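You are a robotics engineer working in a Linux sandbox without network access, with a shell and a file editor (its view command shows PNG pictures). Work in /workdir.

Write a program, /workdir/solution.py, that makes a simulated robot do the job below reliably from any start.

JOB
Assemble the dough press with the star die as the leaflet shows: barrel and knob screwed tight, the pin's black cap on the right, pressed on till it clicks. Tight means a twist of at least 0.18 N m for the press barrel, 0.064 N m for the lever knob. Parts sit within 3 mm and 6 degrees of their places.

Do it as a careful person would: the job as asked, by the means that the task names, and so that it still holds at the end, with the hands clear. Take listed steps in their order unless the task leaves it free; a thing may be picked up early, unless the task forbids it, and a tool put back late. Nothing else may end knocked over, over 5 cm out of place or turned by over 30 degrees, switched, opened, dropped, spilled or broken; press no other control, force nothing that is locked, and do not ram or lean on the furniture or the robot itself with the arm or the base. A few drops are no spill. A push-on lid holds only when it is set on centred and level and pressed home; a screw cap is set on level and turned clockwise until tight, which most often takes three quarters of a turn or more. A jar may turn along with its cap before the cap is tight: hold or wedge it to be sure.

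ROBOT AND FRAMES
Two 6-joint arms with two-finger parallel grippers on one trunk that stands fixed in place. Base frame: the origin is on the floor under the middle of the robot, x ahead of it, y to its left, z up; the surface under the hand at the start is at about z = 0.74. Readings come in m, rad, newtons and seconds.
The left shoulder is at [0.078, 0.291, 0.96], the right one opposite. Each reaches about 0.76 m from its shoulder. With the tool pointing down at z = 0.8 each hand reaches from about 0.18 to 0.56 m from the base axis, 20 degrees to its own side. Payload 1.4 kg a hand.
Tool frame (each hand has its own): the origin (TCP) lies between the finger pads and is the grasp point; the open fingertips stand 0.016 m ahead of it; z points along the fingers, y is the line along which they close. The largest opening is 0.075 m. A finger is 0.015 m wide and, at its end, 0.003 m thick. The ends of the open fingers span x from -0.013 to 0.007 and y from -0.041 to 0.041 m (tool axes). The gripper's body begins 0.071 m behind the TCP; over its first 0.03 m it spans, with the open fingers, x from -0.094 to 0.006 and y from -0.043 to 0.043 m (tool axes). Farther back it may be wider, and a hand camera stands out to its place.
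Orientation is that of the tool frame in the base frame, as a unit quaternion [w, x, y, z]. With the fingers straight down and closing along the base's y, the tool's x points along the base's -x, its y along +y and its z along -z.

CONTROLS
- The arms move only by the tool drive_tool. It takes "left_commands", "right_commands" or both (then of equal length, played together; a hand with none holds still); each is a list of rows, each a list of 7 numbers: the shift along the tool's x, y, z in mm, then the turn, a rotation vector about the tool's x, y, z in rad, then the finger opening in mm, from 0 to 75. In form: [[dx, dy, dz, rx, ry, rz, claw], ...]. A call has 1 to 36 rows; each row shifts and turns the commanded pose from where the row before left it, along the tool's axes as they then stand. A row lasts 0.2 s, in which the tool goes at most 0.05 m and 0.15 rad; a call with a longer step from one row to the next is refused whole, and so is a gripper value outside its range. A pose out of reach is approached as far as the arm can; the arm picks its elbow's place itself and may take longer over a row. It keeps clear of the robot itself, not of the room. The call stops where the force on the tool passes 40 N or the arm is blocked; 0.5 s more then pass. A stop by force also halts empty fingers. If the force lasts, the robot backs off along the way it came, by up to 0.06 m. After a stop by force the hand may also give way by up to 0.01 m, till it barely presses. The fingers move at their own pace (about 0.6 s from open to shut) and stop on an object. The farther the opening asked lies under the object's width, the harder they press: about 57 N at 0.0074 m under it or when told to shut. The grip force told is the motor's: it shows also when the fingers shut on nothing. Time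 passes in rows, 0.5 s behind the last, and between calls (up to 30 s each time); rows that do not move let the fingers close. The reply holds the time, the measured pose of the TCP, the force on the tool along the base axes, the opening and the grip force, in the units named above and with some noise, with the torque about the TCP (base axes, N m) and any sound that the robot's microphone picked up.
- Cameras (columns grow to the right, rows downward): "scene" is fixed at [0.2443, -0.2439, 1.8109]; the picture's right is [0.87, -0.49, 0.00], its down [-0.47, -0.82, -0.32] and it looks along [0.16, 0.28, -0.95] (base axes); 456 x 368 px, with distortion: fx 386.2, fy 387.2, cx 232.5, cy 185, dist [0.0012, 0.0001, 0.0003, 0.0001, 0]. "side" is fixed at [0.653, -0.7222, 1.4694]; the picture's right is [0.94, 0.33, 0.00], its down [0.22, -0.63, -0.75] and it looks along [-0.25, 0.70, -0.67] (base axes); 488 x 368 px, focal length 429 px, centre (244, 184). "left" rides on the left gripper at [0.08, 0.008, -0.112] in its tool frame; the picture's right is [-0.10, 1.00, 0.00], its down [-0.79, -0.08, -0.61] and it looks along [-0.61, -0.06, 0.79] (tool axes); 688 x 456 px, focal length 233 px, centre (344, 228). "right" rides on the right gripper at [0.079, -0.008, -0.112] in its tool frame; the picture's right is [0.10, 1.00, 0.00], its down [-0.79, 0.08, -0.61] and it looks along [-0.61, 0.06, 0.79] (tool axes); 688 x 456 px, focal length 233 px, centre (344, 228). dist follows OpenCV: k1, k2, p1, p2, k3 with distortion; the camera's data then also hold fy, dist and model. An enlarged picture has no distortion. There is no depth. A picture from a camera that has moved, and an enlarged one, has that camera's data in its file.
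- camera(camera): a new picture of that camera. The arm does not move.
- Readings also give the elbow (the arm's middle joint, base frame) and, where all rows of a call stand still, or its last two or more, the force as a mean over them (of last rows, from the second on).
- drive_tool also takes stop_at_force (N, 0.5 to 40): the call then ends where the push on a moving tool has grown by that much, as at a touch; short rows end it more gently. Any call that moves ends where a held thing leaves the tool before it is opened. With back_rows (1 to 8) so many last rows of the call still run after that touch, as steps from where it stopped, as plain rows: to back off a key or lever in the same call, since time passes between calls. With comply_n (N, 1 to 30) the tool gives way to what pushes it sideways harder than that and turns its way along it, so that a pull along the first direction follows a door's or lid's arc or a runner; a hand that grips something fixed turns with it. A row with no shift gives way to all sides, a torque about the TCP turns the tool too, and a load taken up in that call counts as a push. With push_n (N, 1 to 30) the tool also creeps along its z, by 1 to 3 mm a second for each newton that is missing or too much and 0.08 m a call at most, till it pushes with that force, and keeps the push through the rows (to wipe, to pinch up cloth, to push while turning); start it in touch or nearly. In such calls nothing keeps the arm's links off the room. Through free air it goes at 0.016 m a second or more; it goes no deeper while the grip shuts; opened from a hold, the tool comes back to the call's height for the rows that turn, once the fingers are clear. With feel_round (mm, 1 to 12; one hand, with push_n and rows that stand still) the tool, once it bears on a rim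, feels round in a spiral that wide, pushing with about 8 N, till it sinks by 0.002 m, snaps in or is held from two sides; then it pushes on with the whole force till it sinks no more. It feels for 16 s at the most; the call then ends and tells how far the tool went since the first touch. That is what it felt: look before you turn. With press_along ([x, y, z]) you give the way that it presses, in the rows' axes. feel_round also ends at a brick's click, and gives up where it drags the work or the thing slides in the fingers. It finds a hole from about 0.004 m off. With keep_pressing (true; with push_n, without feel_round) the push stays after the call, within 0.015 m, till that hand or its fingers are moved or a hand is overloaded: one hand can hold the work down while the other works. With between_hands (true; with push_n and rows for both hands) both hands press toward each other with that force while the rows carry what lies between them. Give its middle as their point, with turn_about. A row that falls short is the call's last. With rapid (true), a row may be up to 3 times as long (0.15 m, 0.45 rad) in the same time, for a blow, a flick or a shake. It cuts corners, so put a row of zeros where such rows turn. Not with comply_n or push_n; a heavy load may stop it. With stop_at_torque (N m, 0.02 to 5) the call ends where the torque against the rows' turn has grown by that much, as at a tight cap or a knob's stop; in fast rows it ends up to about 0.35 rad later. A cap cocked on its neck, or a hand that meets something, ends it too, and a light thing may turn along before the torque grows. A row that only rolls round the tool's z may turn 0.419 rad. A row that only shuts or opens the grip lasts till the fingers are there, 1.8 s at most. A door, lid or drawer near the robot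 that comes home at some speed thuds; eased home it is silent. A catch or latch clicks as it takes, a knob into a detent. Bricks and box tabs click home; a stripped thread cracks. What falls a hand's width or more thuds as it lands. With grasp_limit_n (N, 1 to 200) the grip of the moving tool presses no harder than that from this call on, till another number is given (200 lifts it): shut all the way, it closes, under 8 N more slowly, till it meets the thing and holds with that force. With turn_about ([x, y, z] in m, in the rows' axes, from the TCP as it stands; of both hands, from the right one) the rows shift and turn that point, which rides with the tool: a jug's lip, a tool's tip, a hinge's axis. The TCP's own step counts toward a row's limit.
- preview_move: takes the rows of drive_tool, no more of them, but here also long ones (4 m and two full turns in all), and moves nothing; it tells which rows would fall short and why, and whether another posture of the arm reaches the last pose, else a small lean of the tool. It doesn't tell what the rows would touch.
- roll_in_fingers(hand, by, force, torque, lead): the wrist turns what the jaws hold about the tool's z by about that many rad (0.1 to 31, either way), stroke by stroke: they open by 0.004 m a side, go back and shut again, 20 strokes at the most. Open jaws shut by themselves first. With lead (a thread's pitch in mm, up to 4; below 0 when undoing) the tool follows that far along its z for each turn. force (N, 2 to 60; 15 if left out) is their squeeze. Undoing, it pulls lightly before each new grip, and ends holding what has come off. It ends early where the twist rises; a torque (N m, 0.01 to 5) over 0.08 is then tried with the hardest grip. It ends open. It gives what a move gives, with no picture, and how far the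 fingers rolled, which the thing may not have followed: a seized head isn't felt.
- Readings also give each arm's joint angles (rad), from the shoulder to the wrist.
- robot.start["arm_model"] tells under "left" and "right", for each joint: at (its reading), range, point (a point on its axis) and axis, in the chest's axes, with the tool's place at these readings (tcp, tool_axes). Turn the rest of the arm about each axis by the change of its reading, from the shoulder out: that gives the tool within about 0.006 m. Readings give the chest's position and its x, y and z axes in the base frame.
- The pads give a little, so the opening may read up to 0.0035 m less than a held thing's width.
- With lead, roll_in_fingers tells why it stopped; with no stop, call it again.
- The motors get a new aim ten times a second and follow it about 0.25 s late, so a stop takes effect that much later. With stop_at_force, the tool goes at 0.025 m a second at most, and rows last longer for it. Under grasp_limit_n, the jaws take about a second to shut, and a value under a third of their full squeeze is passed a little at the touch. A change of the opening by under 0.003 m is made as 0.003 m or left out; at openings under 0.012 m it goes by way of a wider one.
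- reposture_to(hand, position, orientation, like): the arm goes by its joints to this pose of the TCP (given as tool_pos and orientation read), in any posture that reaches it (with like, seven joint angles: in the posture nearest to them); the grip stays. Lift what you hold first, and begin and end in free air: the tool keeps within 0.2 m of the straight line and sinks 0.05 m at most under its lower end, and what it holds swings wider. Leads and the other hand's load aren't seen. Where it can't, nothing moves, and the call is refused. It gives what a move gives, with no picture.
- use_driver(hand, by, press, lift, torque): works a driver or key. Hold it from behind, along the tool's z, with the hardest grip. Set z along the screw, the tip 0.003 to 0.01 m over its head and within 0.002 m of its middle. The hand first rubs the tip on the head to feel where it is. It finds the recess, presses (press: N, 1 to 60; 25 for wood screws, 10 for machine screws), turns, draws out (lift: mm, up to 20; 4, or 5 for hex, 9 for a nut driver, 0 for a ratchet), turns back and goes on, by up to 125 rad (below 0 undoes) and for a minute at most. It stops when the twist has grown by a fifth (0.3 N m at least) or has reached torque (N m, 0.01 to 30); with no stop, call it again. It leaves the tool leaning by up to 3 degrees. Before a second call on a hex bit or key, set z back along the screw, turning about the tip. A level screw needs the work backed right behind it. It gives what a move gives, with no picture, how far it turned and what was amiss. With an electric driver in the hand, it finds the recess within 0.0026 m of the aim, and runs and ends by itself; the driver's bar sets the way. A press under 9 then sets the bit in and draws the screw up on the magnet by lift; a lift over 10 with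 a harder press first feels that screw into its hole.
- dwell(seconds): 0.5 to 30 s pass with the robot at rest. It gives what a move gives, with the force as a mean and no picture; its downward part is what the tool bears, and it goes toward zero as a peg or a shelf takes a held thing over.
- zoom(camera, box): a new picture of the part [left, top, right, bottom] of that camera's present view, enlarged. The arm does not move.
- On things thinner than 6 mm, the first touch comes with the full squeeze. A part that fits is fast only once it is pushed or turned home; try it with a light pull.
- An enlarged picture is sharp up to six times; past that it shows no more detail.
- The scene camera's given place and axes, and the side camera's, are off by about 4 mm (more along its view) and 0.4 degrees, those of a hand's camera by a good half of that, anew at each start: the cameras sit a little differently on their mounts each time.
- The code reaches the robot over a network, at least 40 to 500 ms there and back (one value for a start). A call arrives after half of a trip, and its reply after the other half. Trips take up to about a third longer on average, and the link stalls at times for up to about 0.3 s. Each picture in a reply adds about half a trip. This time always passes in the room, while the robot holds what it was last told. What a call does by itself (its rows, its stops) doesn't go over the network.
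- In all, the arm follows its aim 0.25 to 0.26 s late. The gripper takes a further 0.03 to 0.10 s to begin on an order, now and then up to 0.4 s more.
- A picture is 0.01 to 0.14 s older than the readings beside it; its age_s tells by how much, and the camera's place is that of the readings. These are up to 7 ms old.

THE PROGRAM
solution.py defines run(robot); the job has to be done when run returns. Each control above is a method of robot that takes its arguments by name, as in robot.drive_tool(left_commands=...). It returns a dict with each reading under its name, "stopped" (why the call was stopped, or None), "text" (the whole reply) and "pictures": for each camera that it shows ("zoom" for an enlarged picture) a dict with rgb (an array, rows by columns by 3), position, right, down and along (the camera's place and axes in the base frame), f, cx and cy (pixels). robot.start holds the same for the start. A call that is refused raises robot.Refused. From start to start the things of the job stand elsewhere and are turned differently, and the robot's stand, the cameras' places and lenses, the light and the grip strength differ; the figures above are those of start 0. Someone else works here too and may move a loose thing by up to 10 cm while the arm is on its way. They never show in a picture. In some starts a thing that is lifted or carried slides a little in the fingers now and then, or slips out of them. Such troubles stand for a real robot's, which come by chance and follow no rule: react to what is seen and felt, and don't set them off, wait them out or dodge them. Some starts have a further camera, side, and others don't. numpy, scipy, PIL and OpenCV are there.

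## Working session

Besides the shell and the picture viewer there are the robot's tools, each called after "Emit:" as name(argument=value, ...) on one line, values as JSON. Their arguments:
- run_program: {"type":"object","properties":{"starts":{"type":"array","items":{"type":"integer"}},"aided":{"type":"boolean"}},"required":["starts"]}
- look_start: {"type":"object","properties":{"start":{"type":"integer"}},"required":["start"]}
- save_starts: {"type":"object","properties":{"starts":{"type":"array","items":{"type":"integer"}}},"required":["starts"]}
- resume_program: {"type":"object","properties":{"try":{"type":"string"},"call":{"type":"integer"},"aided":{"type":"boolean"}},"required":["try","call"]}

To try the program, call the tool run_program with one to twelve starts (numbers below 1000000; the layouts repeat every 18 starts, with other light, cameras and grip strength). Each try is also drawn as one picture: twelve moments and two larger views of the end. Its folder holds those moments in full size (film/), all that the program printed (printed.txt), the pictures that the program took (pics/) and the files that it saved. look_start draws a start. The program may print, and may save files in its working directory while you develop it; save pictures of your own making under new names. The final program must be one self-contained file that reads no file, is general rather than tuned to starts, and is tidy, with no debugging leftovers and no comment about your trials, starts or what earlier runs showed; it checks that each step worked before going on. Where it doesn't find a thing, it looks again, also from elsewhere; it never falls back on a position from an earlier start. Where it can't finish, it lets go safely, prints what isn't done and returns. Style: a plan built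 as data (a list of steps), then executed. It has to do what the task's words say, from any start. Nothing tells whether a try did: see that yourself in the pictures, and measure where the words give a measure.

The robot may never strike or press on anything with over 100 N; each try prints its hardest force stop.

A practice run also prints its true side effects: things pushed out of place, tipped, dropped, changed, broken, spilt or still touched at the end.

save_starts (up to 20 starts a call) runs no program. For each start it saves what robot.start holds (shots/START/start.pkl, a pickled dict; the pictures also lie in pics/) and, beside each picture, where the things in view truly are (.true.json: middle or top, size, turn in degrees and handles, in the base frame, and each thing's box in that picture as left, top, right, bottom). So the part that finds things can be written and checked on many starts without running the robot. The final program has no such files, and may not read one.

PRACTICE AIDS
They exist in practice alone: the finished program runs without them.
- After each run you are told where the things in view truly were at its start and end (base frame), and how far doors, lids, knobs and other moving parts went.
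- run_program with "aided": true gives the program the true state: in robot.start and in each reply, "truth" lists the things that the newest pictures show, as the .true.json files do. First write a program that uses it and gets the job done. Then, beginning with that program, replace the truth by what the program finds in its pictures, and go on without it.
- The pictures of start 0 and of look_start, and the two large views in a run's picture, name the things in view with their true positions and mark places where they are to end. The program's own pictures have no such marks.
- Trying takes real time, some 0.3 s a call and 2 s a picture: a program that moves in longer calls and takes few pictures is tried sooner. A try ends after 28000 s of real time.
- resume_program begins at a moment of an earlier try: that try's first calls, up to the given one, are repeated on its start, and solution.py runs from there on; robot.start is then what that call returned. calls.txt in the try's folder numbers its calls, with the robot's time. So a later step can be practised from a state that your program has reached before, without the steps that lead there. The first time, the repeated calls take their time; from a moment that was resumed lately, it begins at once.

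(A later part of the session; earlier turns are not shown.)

View /workdir/view/s18.png

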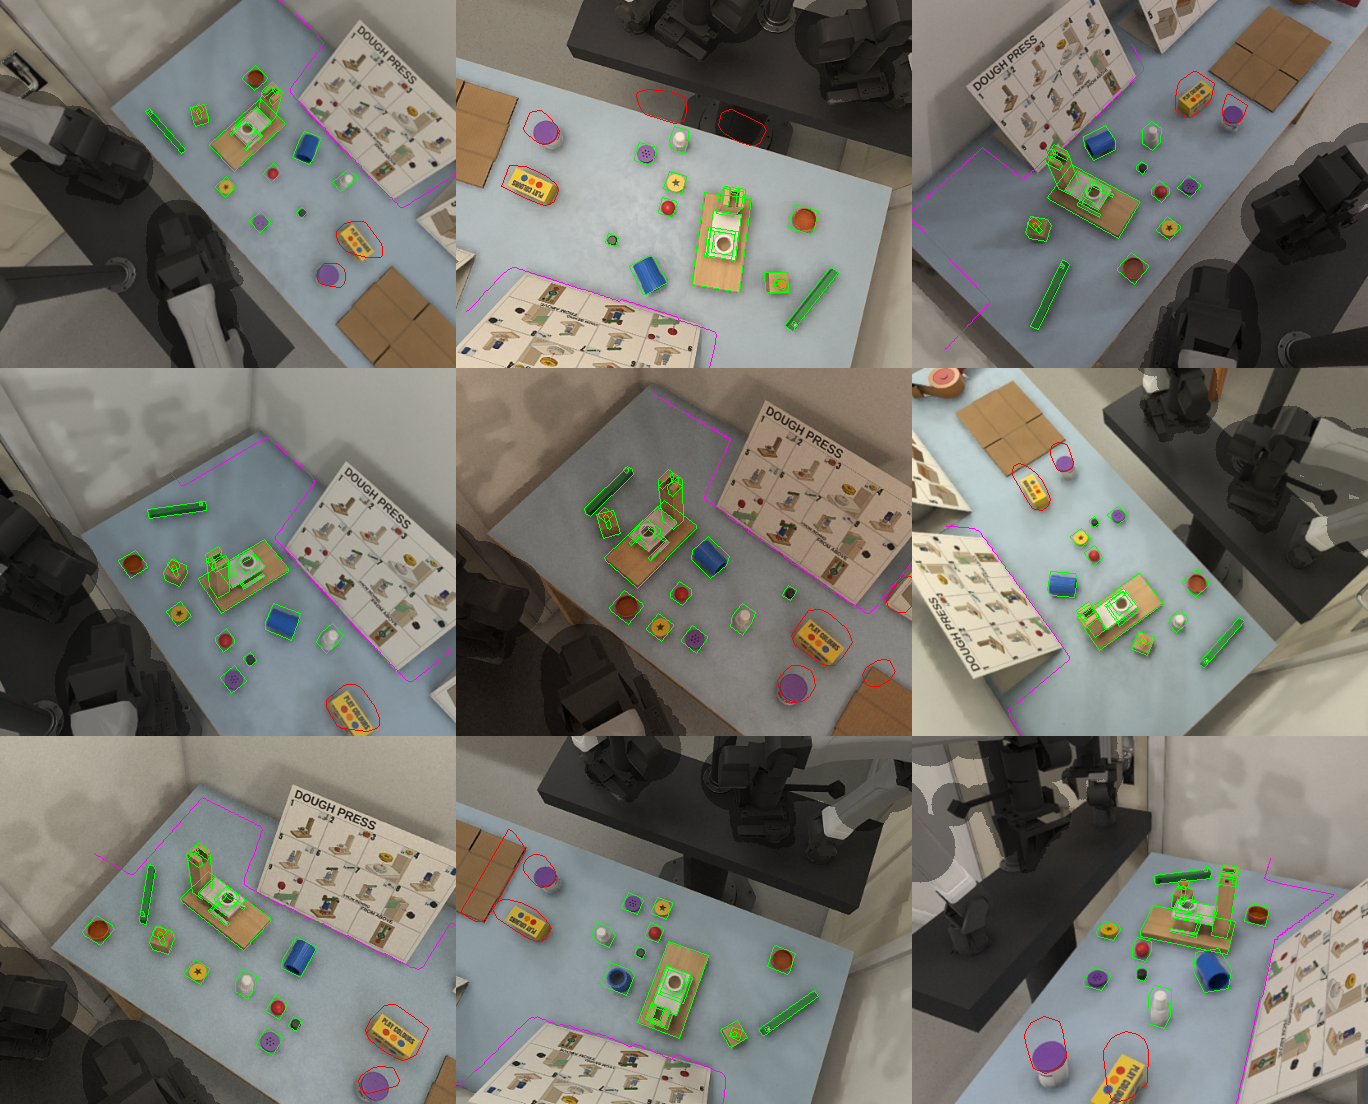

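```bash
cd /workdir; grep -v "fit 0" runs/026_start7/log.txt | grep -E "closed|pressed|turn|T [0-9]|STOP|relaxed|knob \[" | cut -c1-150 | tail -42; echo; grep -v "fit 0" runs/019_start7/log.txt | grep -E "closed|pressed|turn|STOP|relaxed|SEAT" | cut -c1-150 | tail -24
```

```text
[653 949s] knob [-1.35  2.79 -0.89] stand [494.1   84.71] -87.2
[657 956s] closed ang -0.1 pos [ 0.42 -0.22  0.1 ] tilt [-0.08  0.09] F [-0.7  0.  -1.1] T [ 0.01  0.01 -0.02] gap 33.1
[658 957s] pressed ang -0.1 pos [ 0.1   0.11 -1.12] tilt [-0.02  0.26] F [ 1.3 -1.8  4. ] T [ 0.06 -0.1  -0.02] gap 33.1
[659 960s] turn 0 ang 40.0 pos [-0.69  0.64 -1.52] tilt [-0.29 -0.56] F [ 0.8 -0.5  3.7] T [ 0.03 -0.06  0.04] gap 33.1
[660 964s] turn 1 ang 80.0 pos [-1.86  1.14 -1.79] tilt [-0.2  -0.84] F [-3.   0.7  2.8] T [ 0.03 -0.12  0.  ] gap 33.1
[661 967s] turn 2 ang 120.1 pos [-1.57  1.47 -1.53] tilt [-0.72 -0.87] F [-2.8  0.   3.4] T [ 0.06 -0.17 -0.01] gap 33.1
[662 968s] relaxed ang 120.3 pos [-1.9  -0.01 -0.1 ] tilt [-0.79 -0.49] F [ 0.9 -0.4  1.8] T [ 0.02 -0.05 -0.02] gap 33.1
[669 973s] knob [-1.56  2.81 -1.39] stand [495.47  83.84] -87.0
[671 978s] closed ang -0.0 pos [ 1.19 -0.03  0.88] tilt [0.17 0.07] F [ 0.2 -0.7 -0.5] T [ 0.02  0.07 -0.01] gap 33.1
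[672 979s] pressed ang 0.0 pos [ 0.27 -0.2  -0.55] tilt [0.25 0.23] F [ 0.7 -1.5  3.7] T [ 0.05 -0.03  0.01] gap 33.1
[673 982s] turn 0 ang 40.2 pos [-0.63  0.44 -0.93] tilt [-0.53 -0.41] F [-0.6 -0.7  3.8] T [ 0.   -0.02  0.01] gap 33.1
[674 986s] turn 1 ang 80.1 pos [-1.7   0.8  -1.01] tilt [-0.2  -0.35] F [-2.9  1.   3.8] T [ 0.04 -0.15  0.06] gap 33.1
[675 989s] STOP drive_tool stopped in row 9 (left hand): the torque grew by the amount asked; the commanded pose is now the measured one
[675 989s] turn 2 ang 104.1 pos [-2.73  2.78  0.28] tilt [ 0.3  -0.76] F [ 0.5 -0.7  0.8] T [0.02 0.   0.03] gap 33.1
[676 991s] T 0 ang 104.3 pos [-2.53  3.91 -0.75] tilt [ 0.23 -1.04] F [0.1 0.6 4.1] T [-0.01 -0.08  0.04] gap 33.1
[677 993s] T 0.1 ang 104.5 pos [-2.83  3.43 -0.86] tilt [ 0.15 -1.09] F [ 0.3 -0.7  4.3] T [-0.08 -0.12  0.08] gap 33.1
[678 995s] T 0.2 ang 104.8 pos [-3.04  3.45 -0.96] tilt [ 0.09 -1.15] F [-1.6  0.3  3.8] T [ 0.   -0.13  0.18] gap 33.1
[679 997s] T 0.3 ang 104.9 pos [-3.33  3.17 -0.96] tilt [ 0.02 -1.19] F [ 0.  -0.5  3.4] T [ 0.04 -0.14  0.13] gap 33.1
[680 998s] T 0.4 ang 105.1 pos [-3.66  3.19 -0.98] tilt [ 0.02 -1.24] F [-1.3  0.4  2.9] T [ 0.02 -0.12  0.19] gap 33.1
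[681 1000s] T 0.5 ang 105.5 pos [-4.08  3.36 -1.2 ] tilt [-0.1 -1.4] F [-0.8 -0.9  3. ] T [ 0.   -0.06  0.17] gap 33.1
[682 1002s] T 0.7 ang 106.0 pos [-4.18  3.36 -1.2 ] tilt [-0.28 -1.42] F [-1.6  1.5  2.6] T [ 0.06 -0.03  0.24] gap 33.1
[683 1004s] T 1.0 ang 107.0 pos [-4.33  3.04 -1.09] tilt [-0.78 -1.41] F [0.2 0.7 4.1] T [0.01 0.05 0.3 ] gap 33.1
[690 1008s] SEAT knob [ 0.07  2.91 -3.05] tilt 0.2

[136 234s] turn 2 ang 134.9 pos [-2.71  0.42 -1.84] tilt [ 0.98 -0.09] F [-1.9  0.   8. ] T [-0.1  -0.12  0.08] gap 48.4
[137 235s] relaxed ang 135.1 pos [-1.54  0.52 -0.25] tilt [ 0.81 -0.15] F [-0.9 -0.3  0.9] T [-0.07 -0.33  0.06] gap 48.4
[142 241s] SEAT barrel [-0.5   0.72  3.3 ] tilt 0.5
[144 244s] closed ang -0.0 pos [-0.15 -1.27  0.18] tilt [0.2  0.37] F [0.4 0.3 1.1] T [-0.07 -0.15 -0.05] gap 48.4
[145 246s] pressed ang -0.2 pos [-1.03 -1.66 -0.98] tilt [0.04 0.62] F [ 0.4 -0.6  7.2] T [ 0.03  0.   -0.01] gap 48.4
[146 248s] turn 0 ang 44.2 pos [-2.37 -1.64 -1.44] tilt [0.36 0.25] F [ 0.3 -0.8  8. ] T [-0.1  -0.03  0.05] gap 48.4
[147 250s] turn 1 ang 89.2 pos [-2.87 -2.04 -2.49] tilt [0.78 0.52] F [-1.2  1.   8.5] T [-0.08  0.14  0.07] gap 48.4
[148 253s] turn 2 ang 134.8 pos [-4.1  -0.43 -2.34] tilt [ 1.41 -0.02] F [-2.1  1.4  6.9] T [-0.13 -0.21  0.06] gap 48.4
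[149 254s] relaxed ang 135.1 pos [-1.48 -0.68 -0.83] tilt [ 1.17 -0.21] F [-4.1  1.5  0.4] T [ 0.03 -0.27 -0.07] gap 48.4
[154 260s] SEAT barrel [-0.58  0.79  2.06] tilt 0.6
[156 263s] closed ang -0.2 pos [-1.33  0.15  0.6 ] tilt [-0.03  0.01] F [ 3.2 -2.9  0.5] T [0.14 0.33 0.06] gap 48.4
[157 264s] pressed ang -0.1 pos [-0.68 -1.28 -1.06] tilt [-0.13  0.37] F [ 0.9 -0.5  6.7] T [0.16 0.24 0.02] gap 48.4
[158 267s] turn 0 ang 44.2 pos [-2.46 -1.62 -1.5 ] tilt [0.36 0.32] F [1.  0.5 8.6] T [-0.27 -0.16  0.1 ] gap 48.4
[159 270s] turn 1 ang 89.2 pos [-3.66 -1.98 -2.35] tilt [0.87 0.57] F [-3.3  2.1  7.3] T [-0.19 -0.22  0.06] gap 48.4
[160 272s] turn 2 ang 134.5 pos [-4.16 -0.05 -2.65] tilt [ 1.14 -0.11] F [-3.3  0.5  8.1] T [ 0.08 -0.07  0.04] gap 48.4
[161 273s] relaxed ang 134.8 pos [-1.71 -0.56 -1.05] tilt [ 0.97 -0.22] F [-0.4  0.2  1.6] T [ 0.05 -0.13 -0.03] gap 48.4
[166 279s] SEAT barrel [-0.55  0.77  1.04] tilt 0.5
[170 285s] closed ang -0.2 pos [-0.55  0.61  3.47] tilt [-0.02  0.03] F [-1.2  0.8  0.4] T [-0.07 -0.18 -0.02] gap 48.4
[171 286s] pressed ang -0.1 pos [ 0.17 -0.51  2.73] tilt [-0.08  0.25] F [0.7 0.2 5.9] T [-0.05 -0.12 -0.06] gap 48.4
[172 289s] turn 0 ang 43.0 pos [-1.44  0.48  1.81] tilt [ 0.15 -0.41] F [ 0.5 -0.4  8.8] T [ 0.   -0.14  0.36] gap 48.4
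[173 291s] STOP drive_tool stopped in row 3 (left hand): the torque grew by the amount asked; the commanded pose is now the measured one
[173 291s] turn 1 ang 53.5 pos [0.01 2.69 2.15] tilt [-0.59 -0.8 ] F [-0.5 -0.9  1.6] T [-0.02  0.04 -0.1 ] gap 48.8
[174 292s] relaxed ang 53.5 pos [0.21 2.57 2.05] tilt [-0.6  -0.78] F [-0.3  0.5  0.8] T [-0.06  0.01 -0.1 ] gap 48.8
[179 296s] SEAT barrel [-0.53  0.81  0.64] tilt 0.4
```

```bash
cd /workdir; grep -v "fit 0" runs/021_start7/log.txt | cut -c1-170 | head -50; echo; grep -v "fit 0" runs/022_start7/log.txt | cut -c1-170 | head -40
```

```text
[257 414s] tilt 30.217421364771756 [ 0.14  0.97 -0.46  0.92 -1.09 -1.44]
[257 414s] post 0.45073390882978603 [[0.   0.   0.   0.   0.   0.   0.   0.   0.   0.   0.   0.   0.   0.   0.   0.   0.   0.   0.   0.   0.   0.   0.   0.   0.   0.   0.
 [0.   0.   0.   0.   0.   0.   0.   0.   0.   0.   0.   0.   0.   0.45 0.   0.43 0.   0.   0.   0.   0.   0.   0.   0.   0.   0.   0.   0.   0.   0.   0.   0.4 ]]
[264 427s]   settle 1.4 calls 5
[265 429s] post gap 35.9 [-1.8 -1.3  0.5] [ 0.46  1.19 -0.72  0.2   1.06 -0.7 ]
[266 430s] leaning [6.1 2.1 7.6] [573.91  86.43 839.93]
[266 430s] CHECKPOINT held call 266
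[272 437s]   settle 2.5 calls 4
[275 439s]   settle 1.6 calls 1
[278 442s]   slide-target [-2.39 -0.23  3.64] axis [ 0.22 -0.4 ] yaw 164.0 F [-1.1  0.3 -1. ] T [0.03 0.01 0.03] gap 20.7
[280 442s] seen [-2.32 -0.22 54.38] axis [ 0.15 -0.4 ] yaw 163.9 F [-1.1  0.3 -1. ] T [0.03 0.01 0.03] gap 20.7
[280 442s]    stand [493.28  84.88] -87.50870782770482 tilt [-0.03 -0.07] other F [3.9 1.9 6.5]
[281 445s]   slide-target [0.09 1.68 8.94] axis [ 0.14 -0.62] yaw 163.2 F [-1.4  3.9 -0.7] T [ 0.01  0.03 -0.13] gap 20.7
[283 445s] seen [-0.02  1.41 53.86] axis [ 0.15 -0.6 ] yaw 163.3 F [-1.4  3.9 -0.7] T [ 0.01  0.03 -0.13] gap 20.7
[283 445s]    stand [493.66  84.54] -87.51860509935341 tilt [-0.07 -0.09] other F [3.4 2.2 6.6]
[284 448s]   slide-target [-1.67  0.67  9.47] axis [-0.38 -0.92] yaw 163.5 F [-0.2  4.7  0.7] T [-0.06 -0.01 -0.1 ] gap 20.7
[286 448s] seen [-0.91  0.66 53.55] axis [-0.77 -0.79] yaw 163.4 F [-0.2  4.7  0.7] T [-0.06 -0.01 -0.1 ] gap 20.7
[286 448s]    stand [493.26  84.31] -87.56847121265623 tilt [-0.02 -0.05] other F [1.6 2.1 5.9]
[287 450s]   slide-target [-0.78  0.45  9.8 ] axis [ 0.11 -0.84] yaw 164.2 F [-3.1  3.2 -0.2] T [-0.06  0.01 -0.15] gap 20.7
[289 450s] seen [-0.64  0.55 53.23] axis [ 0.03 -0.88] yaw 164.2 F [-3.1  3.2 -0.2] T [-0.06  0.01 -0.15] gap 20.7
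[289 450s]    stand [493.23  84.53] -87.588170206722 tilt [-0.04 -0.07] other F [2.7 0.9 8.2]
[290 453s]   slide-target [-0.49  0.6   9.75] axis [-0.06 -0.78] yaw 164.8 F [-4.5  1.8 -0.1] T [ 0.01  0.   -0.15] gap 20.7
[292 453s] seen [-0.38  0.51 52.88] axis [ 0.01 -0.78] yaw 164.7 F [-4.5  1.8 -0.1] T [ 0.01  0.   -0.15] gap 20.7
[292 453s]    stand [493.14  84.3 ] -87.58929194995979 tilt [0.02 0.03] other F [3.  1.7 7.4]
[293 456s]   slide-target [-0.72  0.8   9.86] axis [ 0.09 -0.48] yaw 164.9 F [-5.2  2.3 -0.5] T [-0.01  0.03 -0.16] gap 20.7
[295 456s] seen [-0.26  0.5  52.81] axis [-0.03 -0.42] yaw 164.8 F [-5.2  2.3 -0.5] T [-0.01  0.03 -0.16] gap 20.7
[295 456s]    stand [493.41  84.38] -87.56815346444088 tilt [ 0.03 -0.05] other F [1.7 1.4 6.2]
[296 458s]   slide-target [ 0.12 -0.2   0.42] axis [-0.13 -0.21] yaw 164.3 F [ 0.3  0.1 -0.4] T [-0.06  0.01 -0.05] gap 20.7
[298 458s] seen [-0.58 -0.44 42.54] axis [-0.12 -0.19] yaw 164.3 F [ 0.3  0.1 -0.4] T [-0.06  0.01 -0.05] gap 20.7
[298 458s]    stand [493.86  84.95] -87.53110932827981 tilt [-0.04 -0.02] other F [2.6 0.1 7.6]
[299 461s]   slide-target [-0.77 -0.34  1.4 ] axis [ 0.28 -0.11] yaw 163.7 F [ 0.8  0.3 -1.7] T [-0.01  0.01 -0.01] gap 20.7
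[301 461s] seen [-0.32 -0.38 33.75] axis [ 0.15 -0.06] yaw 163.7 F [ 0.8  0.3 -1.7] T [-0.01  0.01 -0.01] gap 20.7
[301 461s]    stand [493.9   85.47] -87.55201504149139 tilt [-0.11 -0.06] other F [1.6 1.3 7.1]
[302 464s]   slide-target [ 0.03 -0.28 -0.31] axis [0.1  0.12] yaw 163.1 F [-0.3  0.3 -0.2] T [-0.01 -0.01 -0.05] gap 20.7
[304 464s] seen [-0.14 -0.17 23.78] axis [0.1  0.11] yaw 163.1 F [-0.3  0.3 -0.2] T [-0.01 -0.01 -0.05] gap 20.7
[304 464s]    stand [493.68  85.  ] -87.57688779508707 tilt [-0.08  0.  ] other F [2.8 2.  7.7]
[305 467s]   slide-target [-0.26 -0.31  8.97] axis [-0.06 -0.52] yaw 163.2 F [-1.2  3.8  0.3] T [-0.01  0.01 -0.09] gap 20.7
[307 467s] seen [-0.14 -0.08 23.61] axis [-0.12 -0.56] yaw 163.1 F [-1.2  3.8  0.3] T [-0.01  0.01 -0.09] gap 20.7
[307 467s]    stand [493.1  84.3] -87.61398795628672 tilt [ 0.04 -0.03] other F [2.4 1.7 6.9]
[308 470s]   slide-target [-0.33  0.48 -0.17] axis [-0.03  0.06] yaw 162.5 F [-0.8 -0.7  0.3] T [-0.02  0.01 -0.02] gap 20.7
[310 470s] seen [-0.03 -0.03 12.03] axis [0.1  0.22] yaw 162.5 F [-0.8 -0.7  0.3] T [-0.02  0.01 -0.02] gap 20.7
[310 470s]    stand [493.53  85.21] -87.50580639410627 tilt [0.03 0.08] other F [2.7 0.9 6.8]
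[311 472s]   slide-target [ 0.13 -0.37  1.49] axis [ 0.13 -0.03] yaw 162.1 F [1.  0.9 0. ] T [-0.05  0.02 -0.03] gap 20.7
[313 472s] seen [-0.61 -0.06  3.94] axis [ 0.05 -0.1 ] yaw 162.1 F [1.  0.9 0. ] T [-0.05  0.02 -0.03] gap 20.7
[313 472s]    stand [493.59  85.06] -87.59328245076215 tilt [-0.04 -0.01] other F [3.2 2.3 6.4]
[314 475s]   slide-target [-0.99  0.02  6.28] axis [-0.21 -0.08] yaw 162.0 F [-1.4  3.   1.5] T [-0.05 -0.01 -0.14] gap 20.7
[316 475s] seen [-0.57  0.04  3.88] axis [-0.23 -0.14] yaw 162.0 F [-1.4  3.   1.5] T [-0.05 -0.01 -0.14] gap 20.7
[316 475s]    stand [493.55  84.44] -87.63571838559689 tilt [-0.01  0.01] other F [3.5 0.7 6.2]
[317 477s]   slide-target [-0.1   0.11  6.78] axis [-0.2  -0.09] yaw 161.8 F [-1.3  3.3  0.3] T [-0.09  0.02 -0.14] gap 20.7
[319 477s] seen [-0.54  0.02  3.91] axis [-0.17 -0.11] yaw 161.8 F [-1.3  3.3  0.3] T [-0.09  0.02 -0.14] gap 20.7

[331 486s] pin seen [[ -0.03   0.01  -1.    30.47]
 [  0.     1.     0.01  77.27]
 [  1.     0.    -0.03 179.84]
 [  0.     0.     0.     1.  ]]
[334 491s]   settle 1.3 calls 3
[335 493s] push [ 1.37 -0.61 -0.72] [3.  0.3 0.9]
[336 495s] push [0.79 1.16 1.6 ] [-0.8 -0.5 -0.5]
[337 496s] relaxed [-0.68  2.01  1.5 ] [-1.8 -0.3 -0.2]
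[339 496s] [0.572, 0.091, 0.919] {'name': 'press stand', 'centre': [0.495, 0.085, 0.837], 'size': [0.11, 0.215, 0.194], 'yaw': -87.0, 'tilt': 0, 'foot_top_z': [0.74, 0.93
[339 496s] plan right 0.697424848272464 None 25.000000000000004
[345 507s]   settle 1.5 calls 4
[349 515s] CHECKPOINT capheld call 349
[353 518s]   settle 1.3 calls 2
[356 521s]   slide-target [-0.24  1.14  0.56] axis [ 0.07 -0.09] yaw -91.0 F [-0.9 -1.5  0.2] T [-0.02  0.01  0.03] gap 21.1
[357 523s]   slide-target [0.28 0.96 1.26] axis [0.23 0.01] yaw -91.4 F [-2.1 -3.3 -0.8] T [ 0.01 -0.02  0.03] gap 21.1
[357 523s] bottom -1.736336581682714
[357 523s] cap [ 0.28  0.96 -1.74] axis [0.23 0.01] yaw -91.4 F [-2.1 -3.3 -0.8] T [ 0.01 -0.02  0.03] gap 21.1
[357 523s] left [-1.09  2.34  1.94] [-0.2 -0.4 -0.7]
[359 523s] [0.573, 0.094, 0.919] [0.575, 0.06, 0.919] {'name': 'press stand', 'centre': [0.495, 0.085, 0.837], 'size': [0.11, 0.215, 0.194], 'yaw': -87.0, 'tilt': 0, 'foo
[360 525s] CHECKPOINT capon call 360
[361 526s] 3 L [0.69 1.77 2.15] [-2.1   0.01 -0.7 ] R [ 0.19 -0.24  1.18] [ 4.73 -1.54 -1.1 ]
[362 527s] 6 L [1.58 1.24 1.51] [-5.41  1.87 -0.6 ] R [-1.02 -0.28  1.57] [ 6.68 -0.63 -0.5 ]
[363 528s] 9 L [ 2.69 -0.61  1.76] [-7.59 -1.62  0.4 ] R [-2.19 -1.06  1.88] [ 9.58 -0.58 -1.1 ]
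[364 529s] 12 L [ 3.63 -0.    2.51] [-10.53   1.63   0.  ] R [-3.46 -1.86  2.19] [10.83  0.36 -0.4 ]
[365 531s]   text: heard: snap
[365 531s] 15 L [ 5.19 -1.21  2.61] [-13.33  -0.23  -0.8 ] R [-4.53 -2.67  2.31] [13.4  -0.27 -1.9 ]
[366 532s] 18 L [ 6.11 -1.07  3.03] [-15.62   0.08  -0.6 ] R [-5.69 -3.35  2.63] [17.66  0.82 -2.  ]
[367 533s] 22 L [ 7.06 -2.04  3.99] [-18.56   1.23  -0.3 ] R [-7.25 -4.13  2.31] [20.75 -1.44 -0.61]
[368 534s] 26 L [ 8.58 -2.15  4.25] [-21.78  -1.11  -0.7 ] R [-8.72 -5.    2.71] [24.18 -0.91 -0.01]
[369 536s] 30 L [10.04 -3.11  4.85] [-25.9    0.7   -0.29] R [-10.27  -5.57   3.01] [28.63 -0.03 -0.71]
[371 536s] [0.573, 0.092, 0.919] [0.575, 0.06, 0.919] {'name': 'press stand', 'centre': [0.495, 0.085, 0.837], 'size': [0.11, 0.215, 0.194], 'yaw': -87.0, 'tilt': 0, 'foo
[377 541s] SEAT cap [ 1.1  -0.05  0.14] tilt 0.4
[379 541s] SEAT pin [-0.4 -0.3  2.3] tilt 0.6
[381 541s] [0.573, 0.092, 0.919] [0.575, 0.06, 0.919] {'name': 'press stand', 'centre': [0.495, 0.085, 0.837], 'size': [0.11, 0.215, 0.194], 'yaw': -87.0, 'tilt': 0, 'foo
[381 541s] CHECKPOINT cap call 381
```

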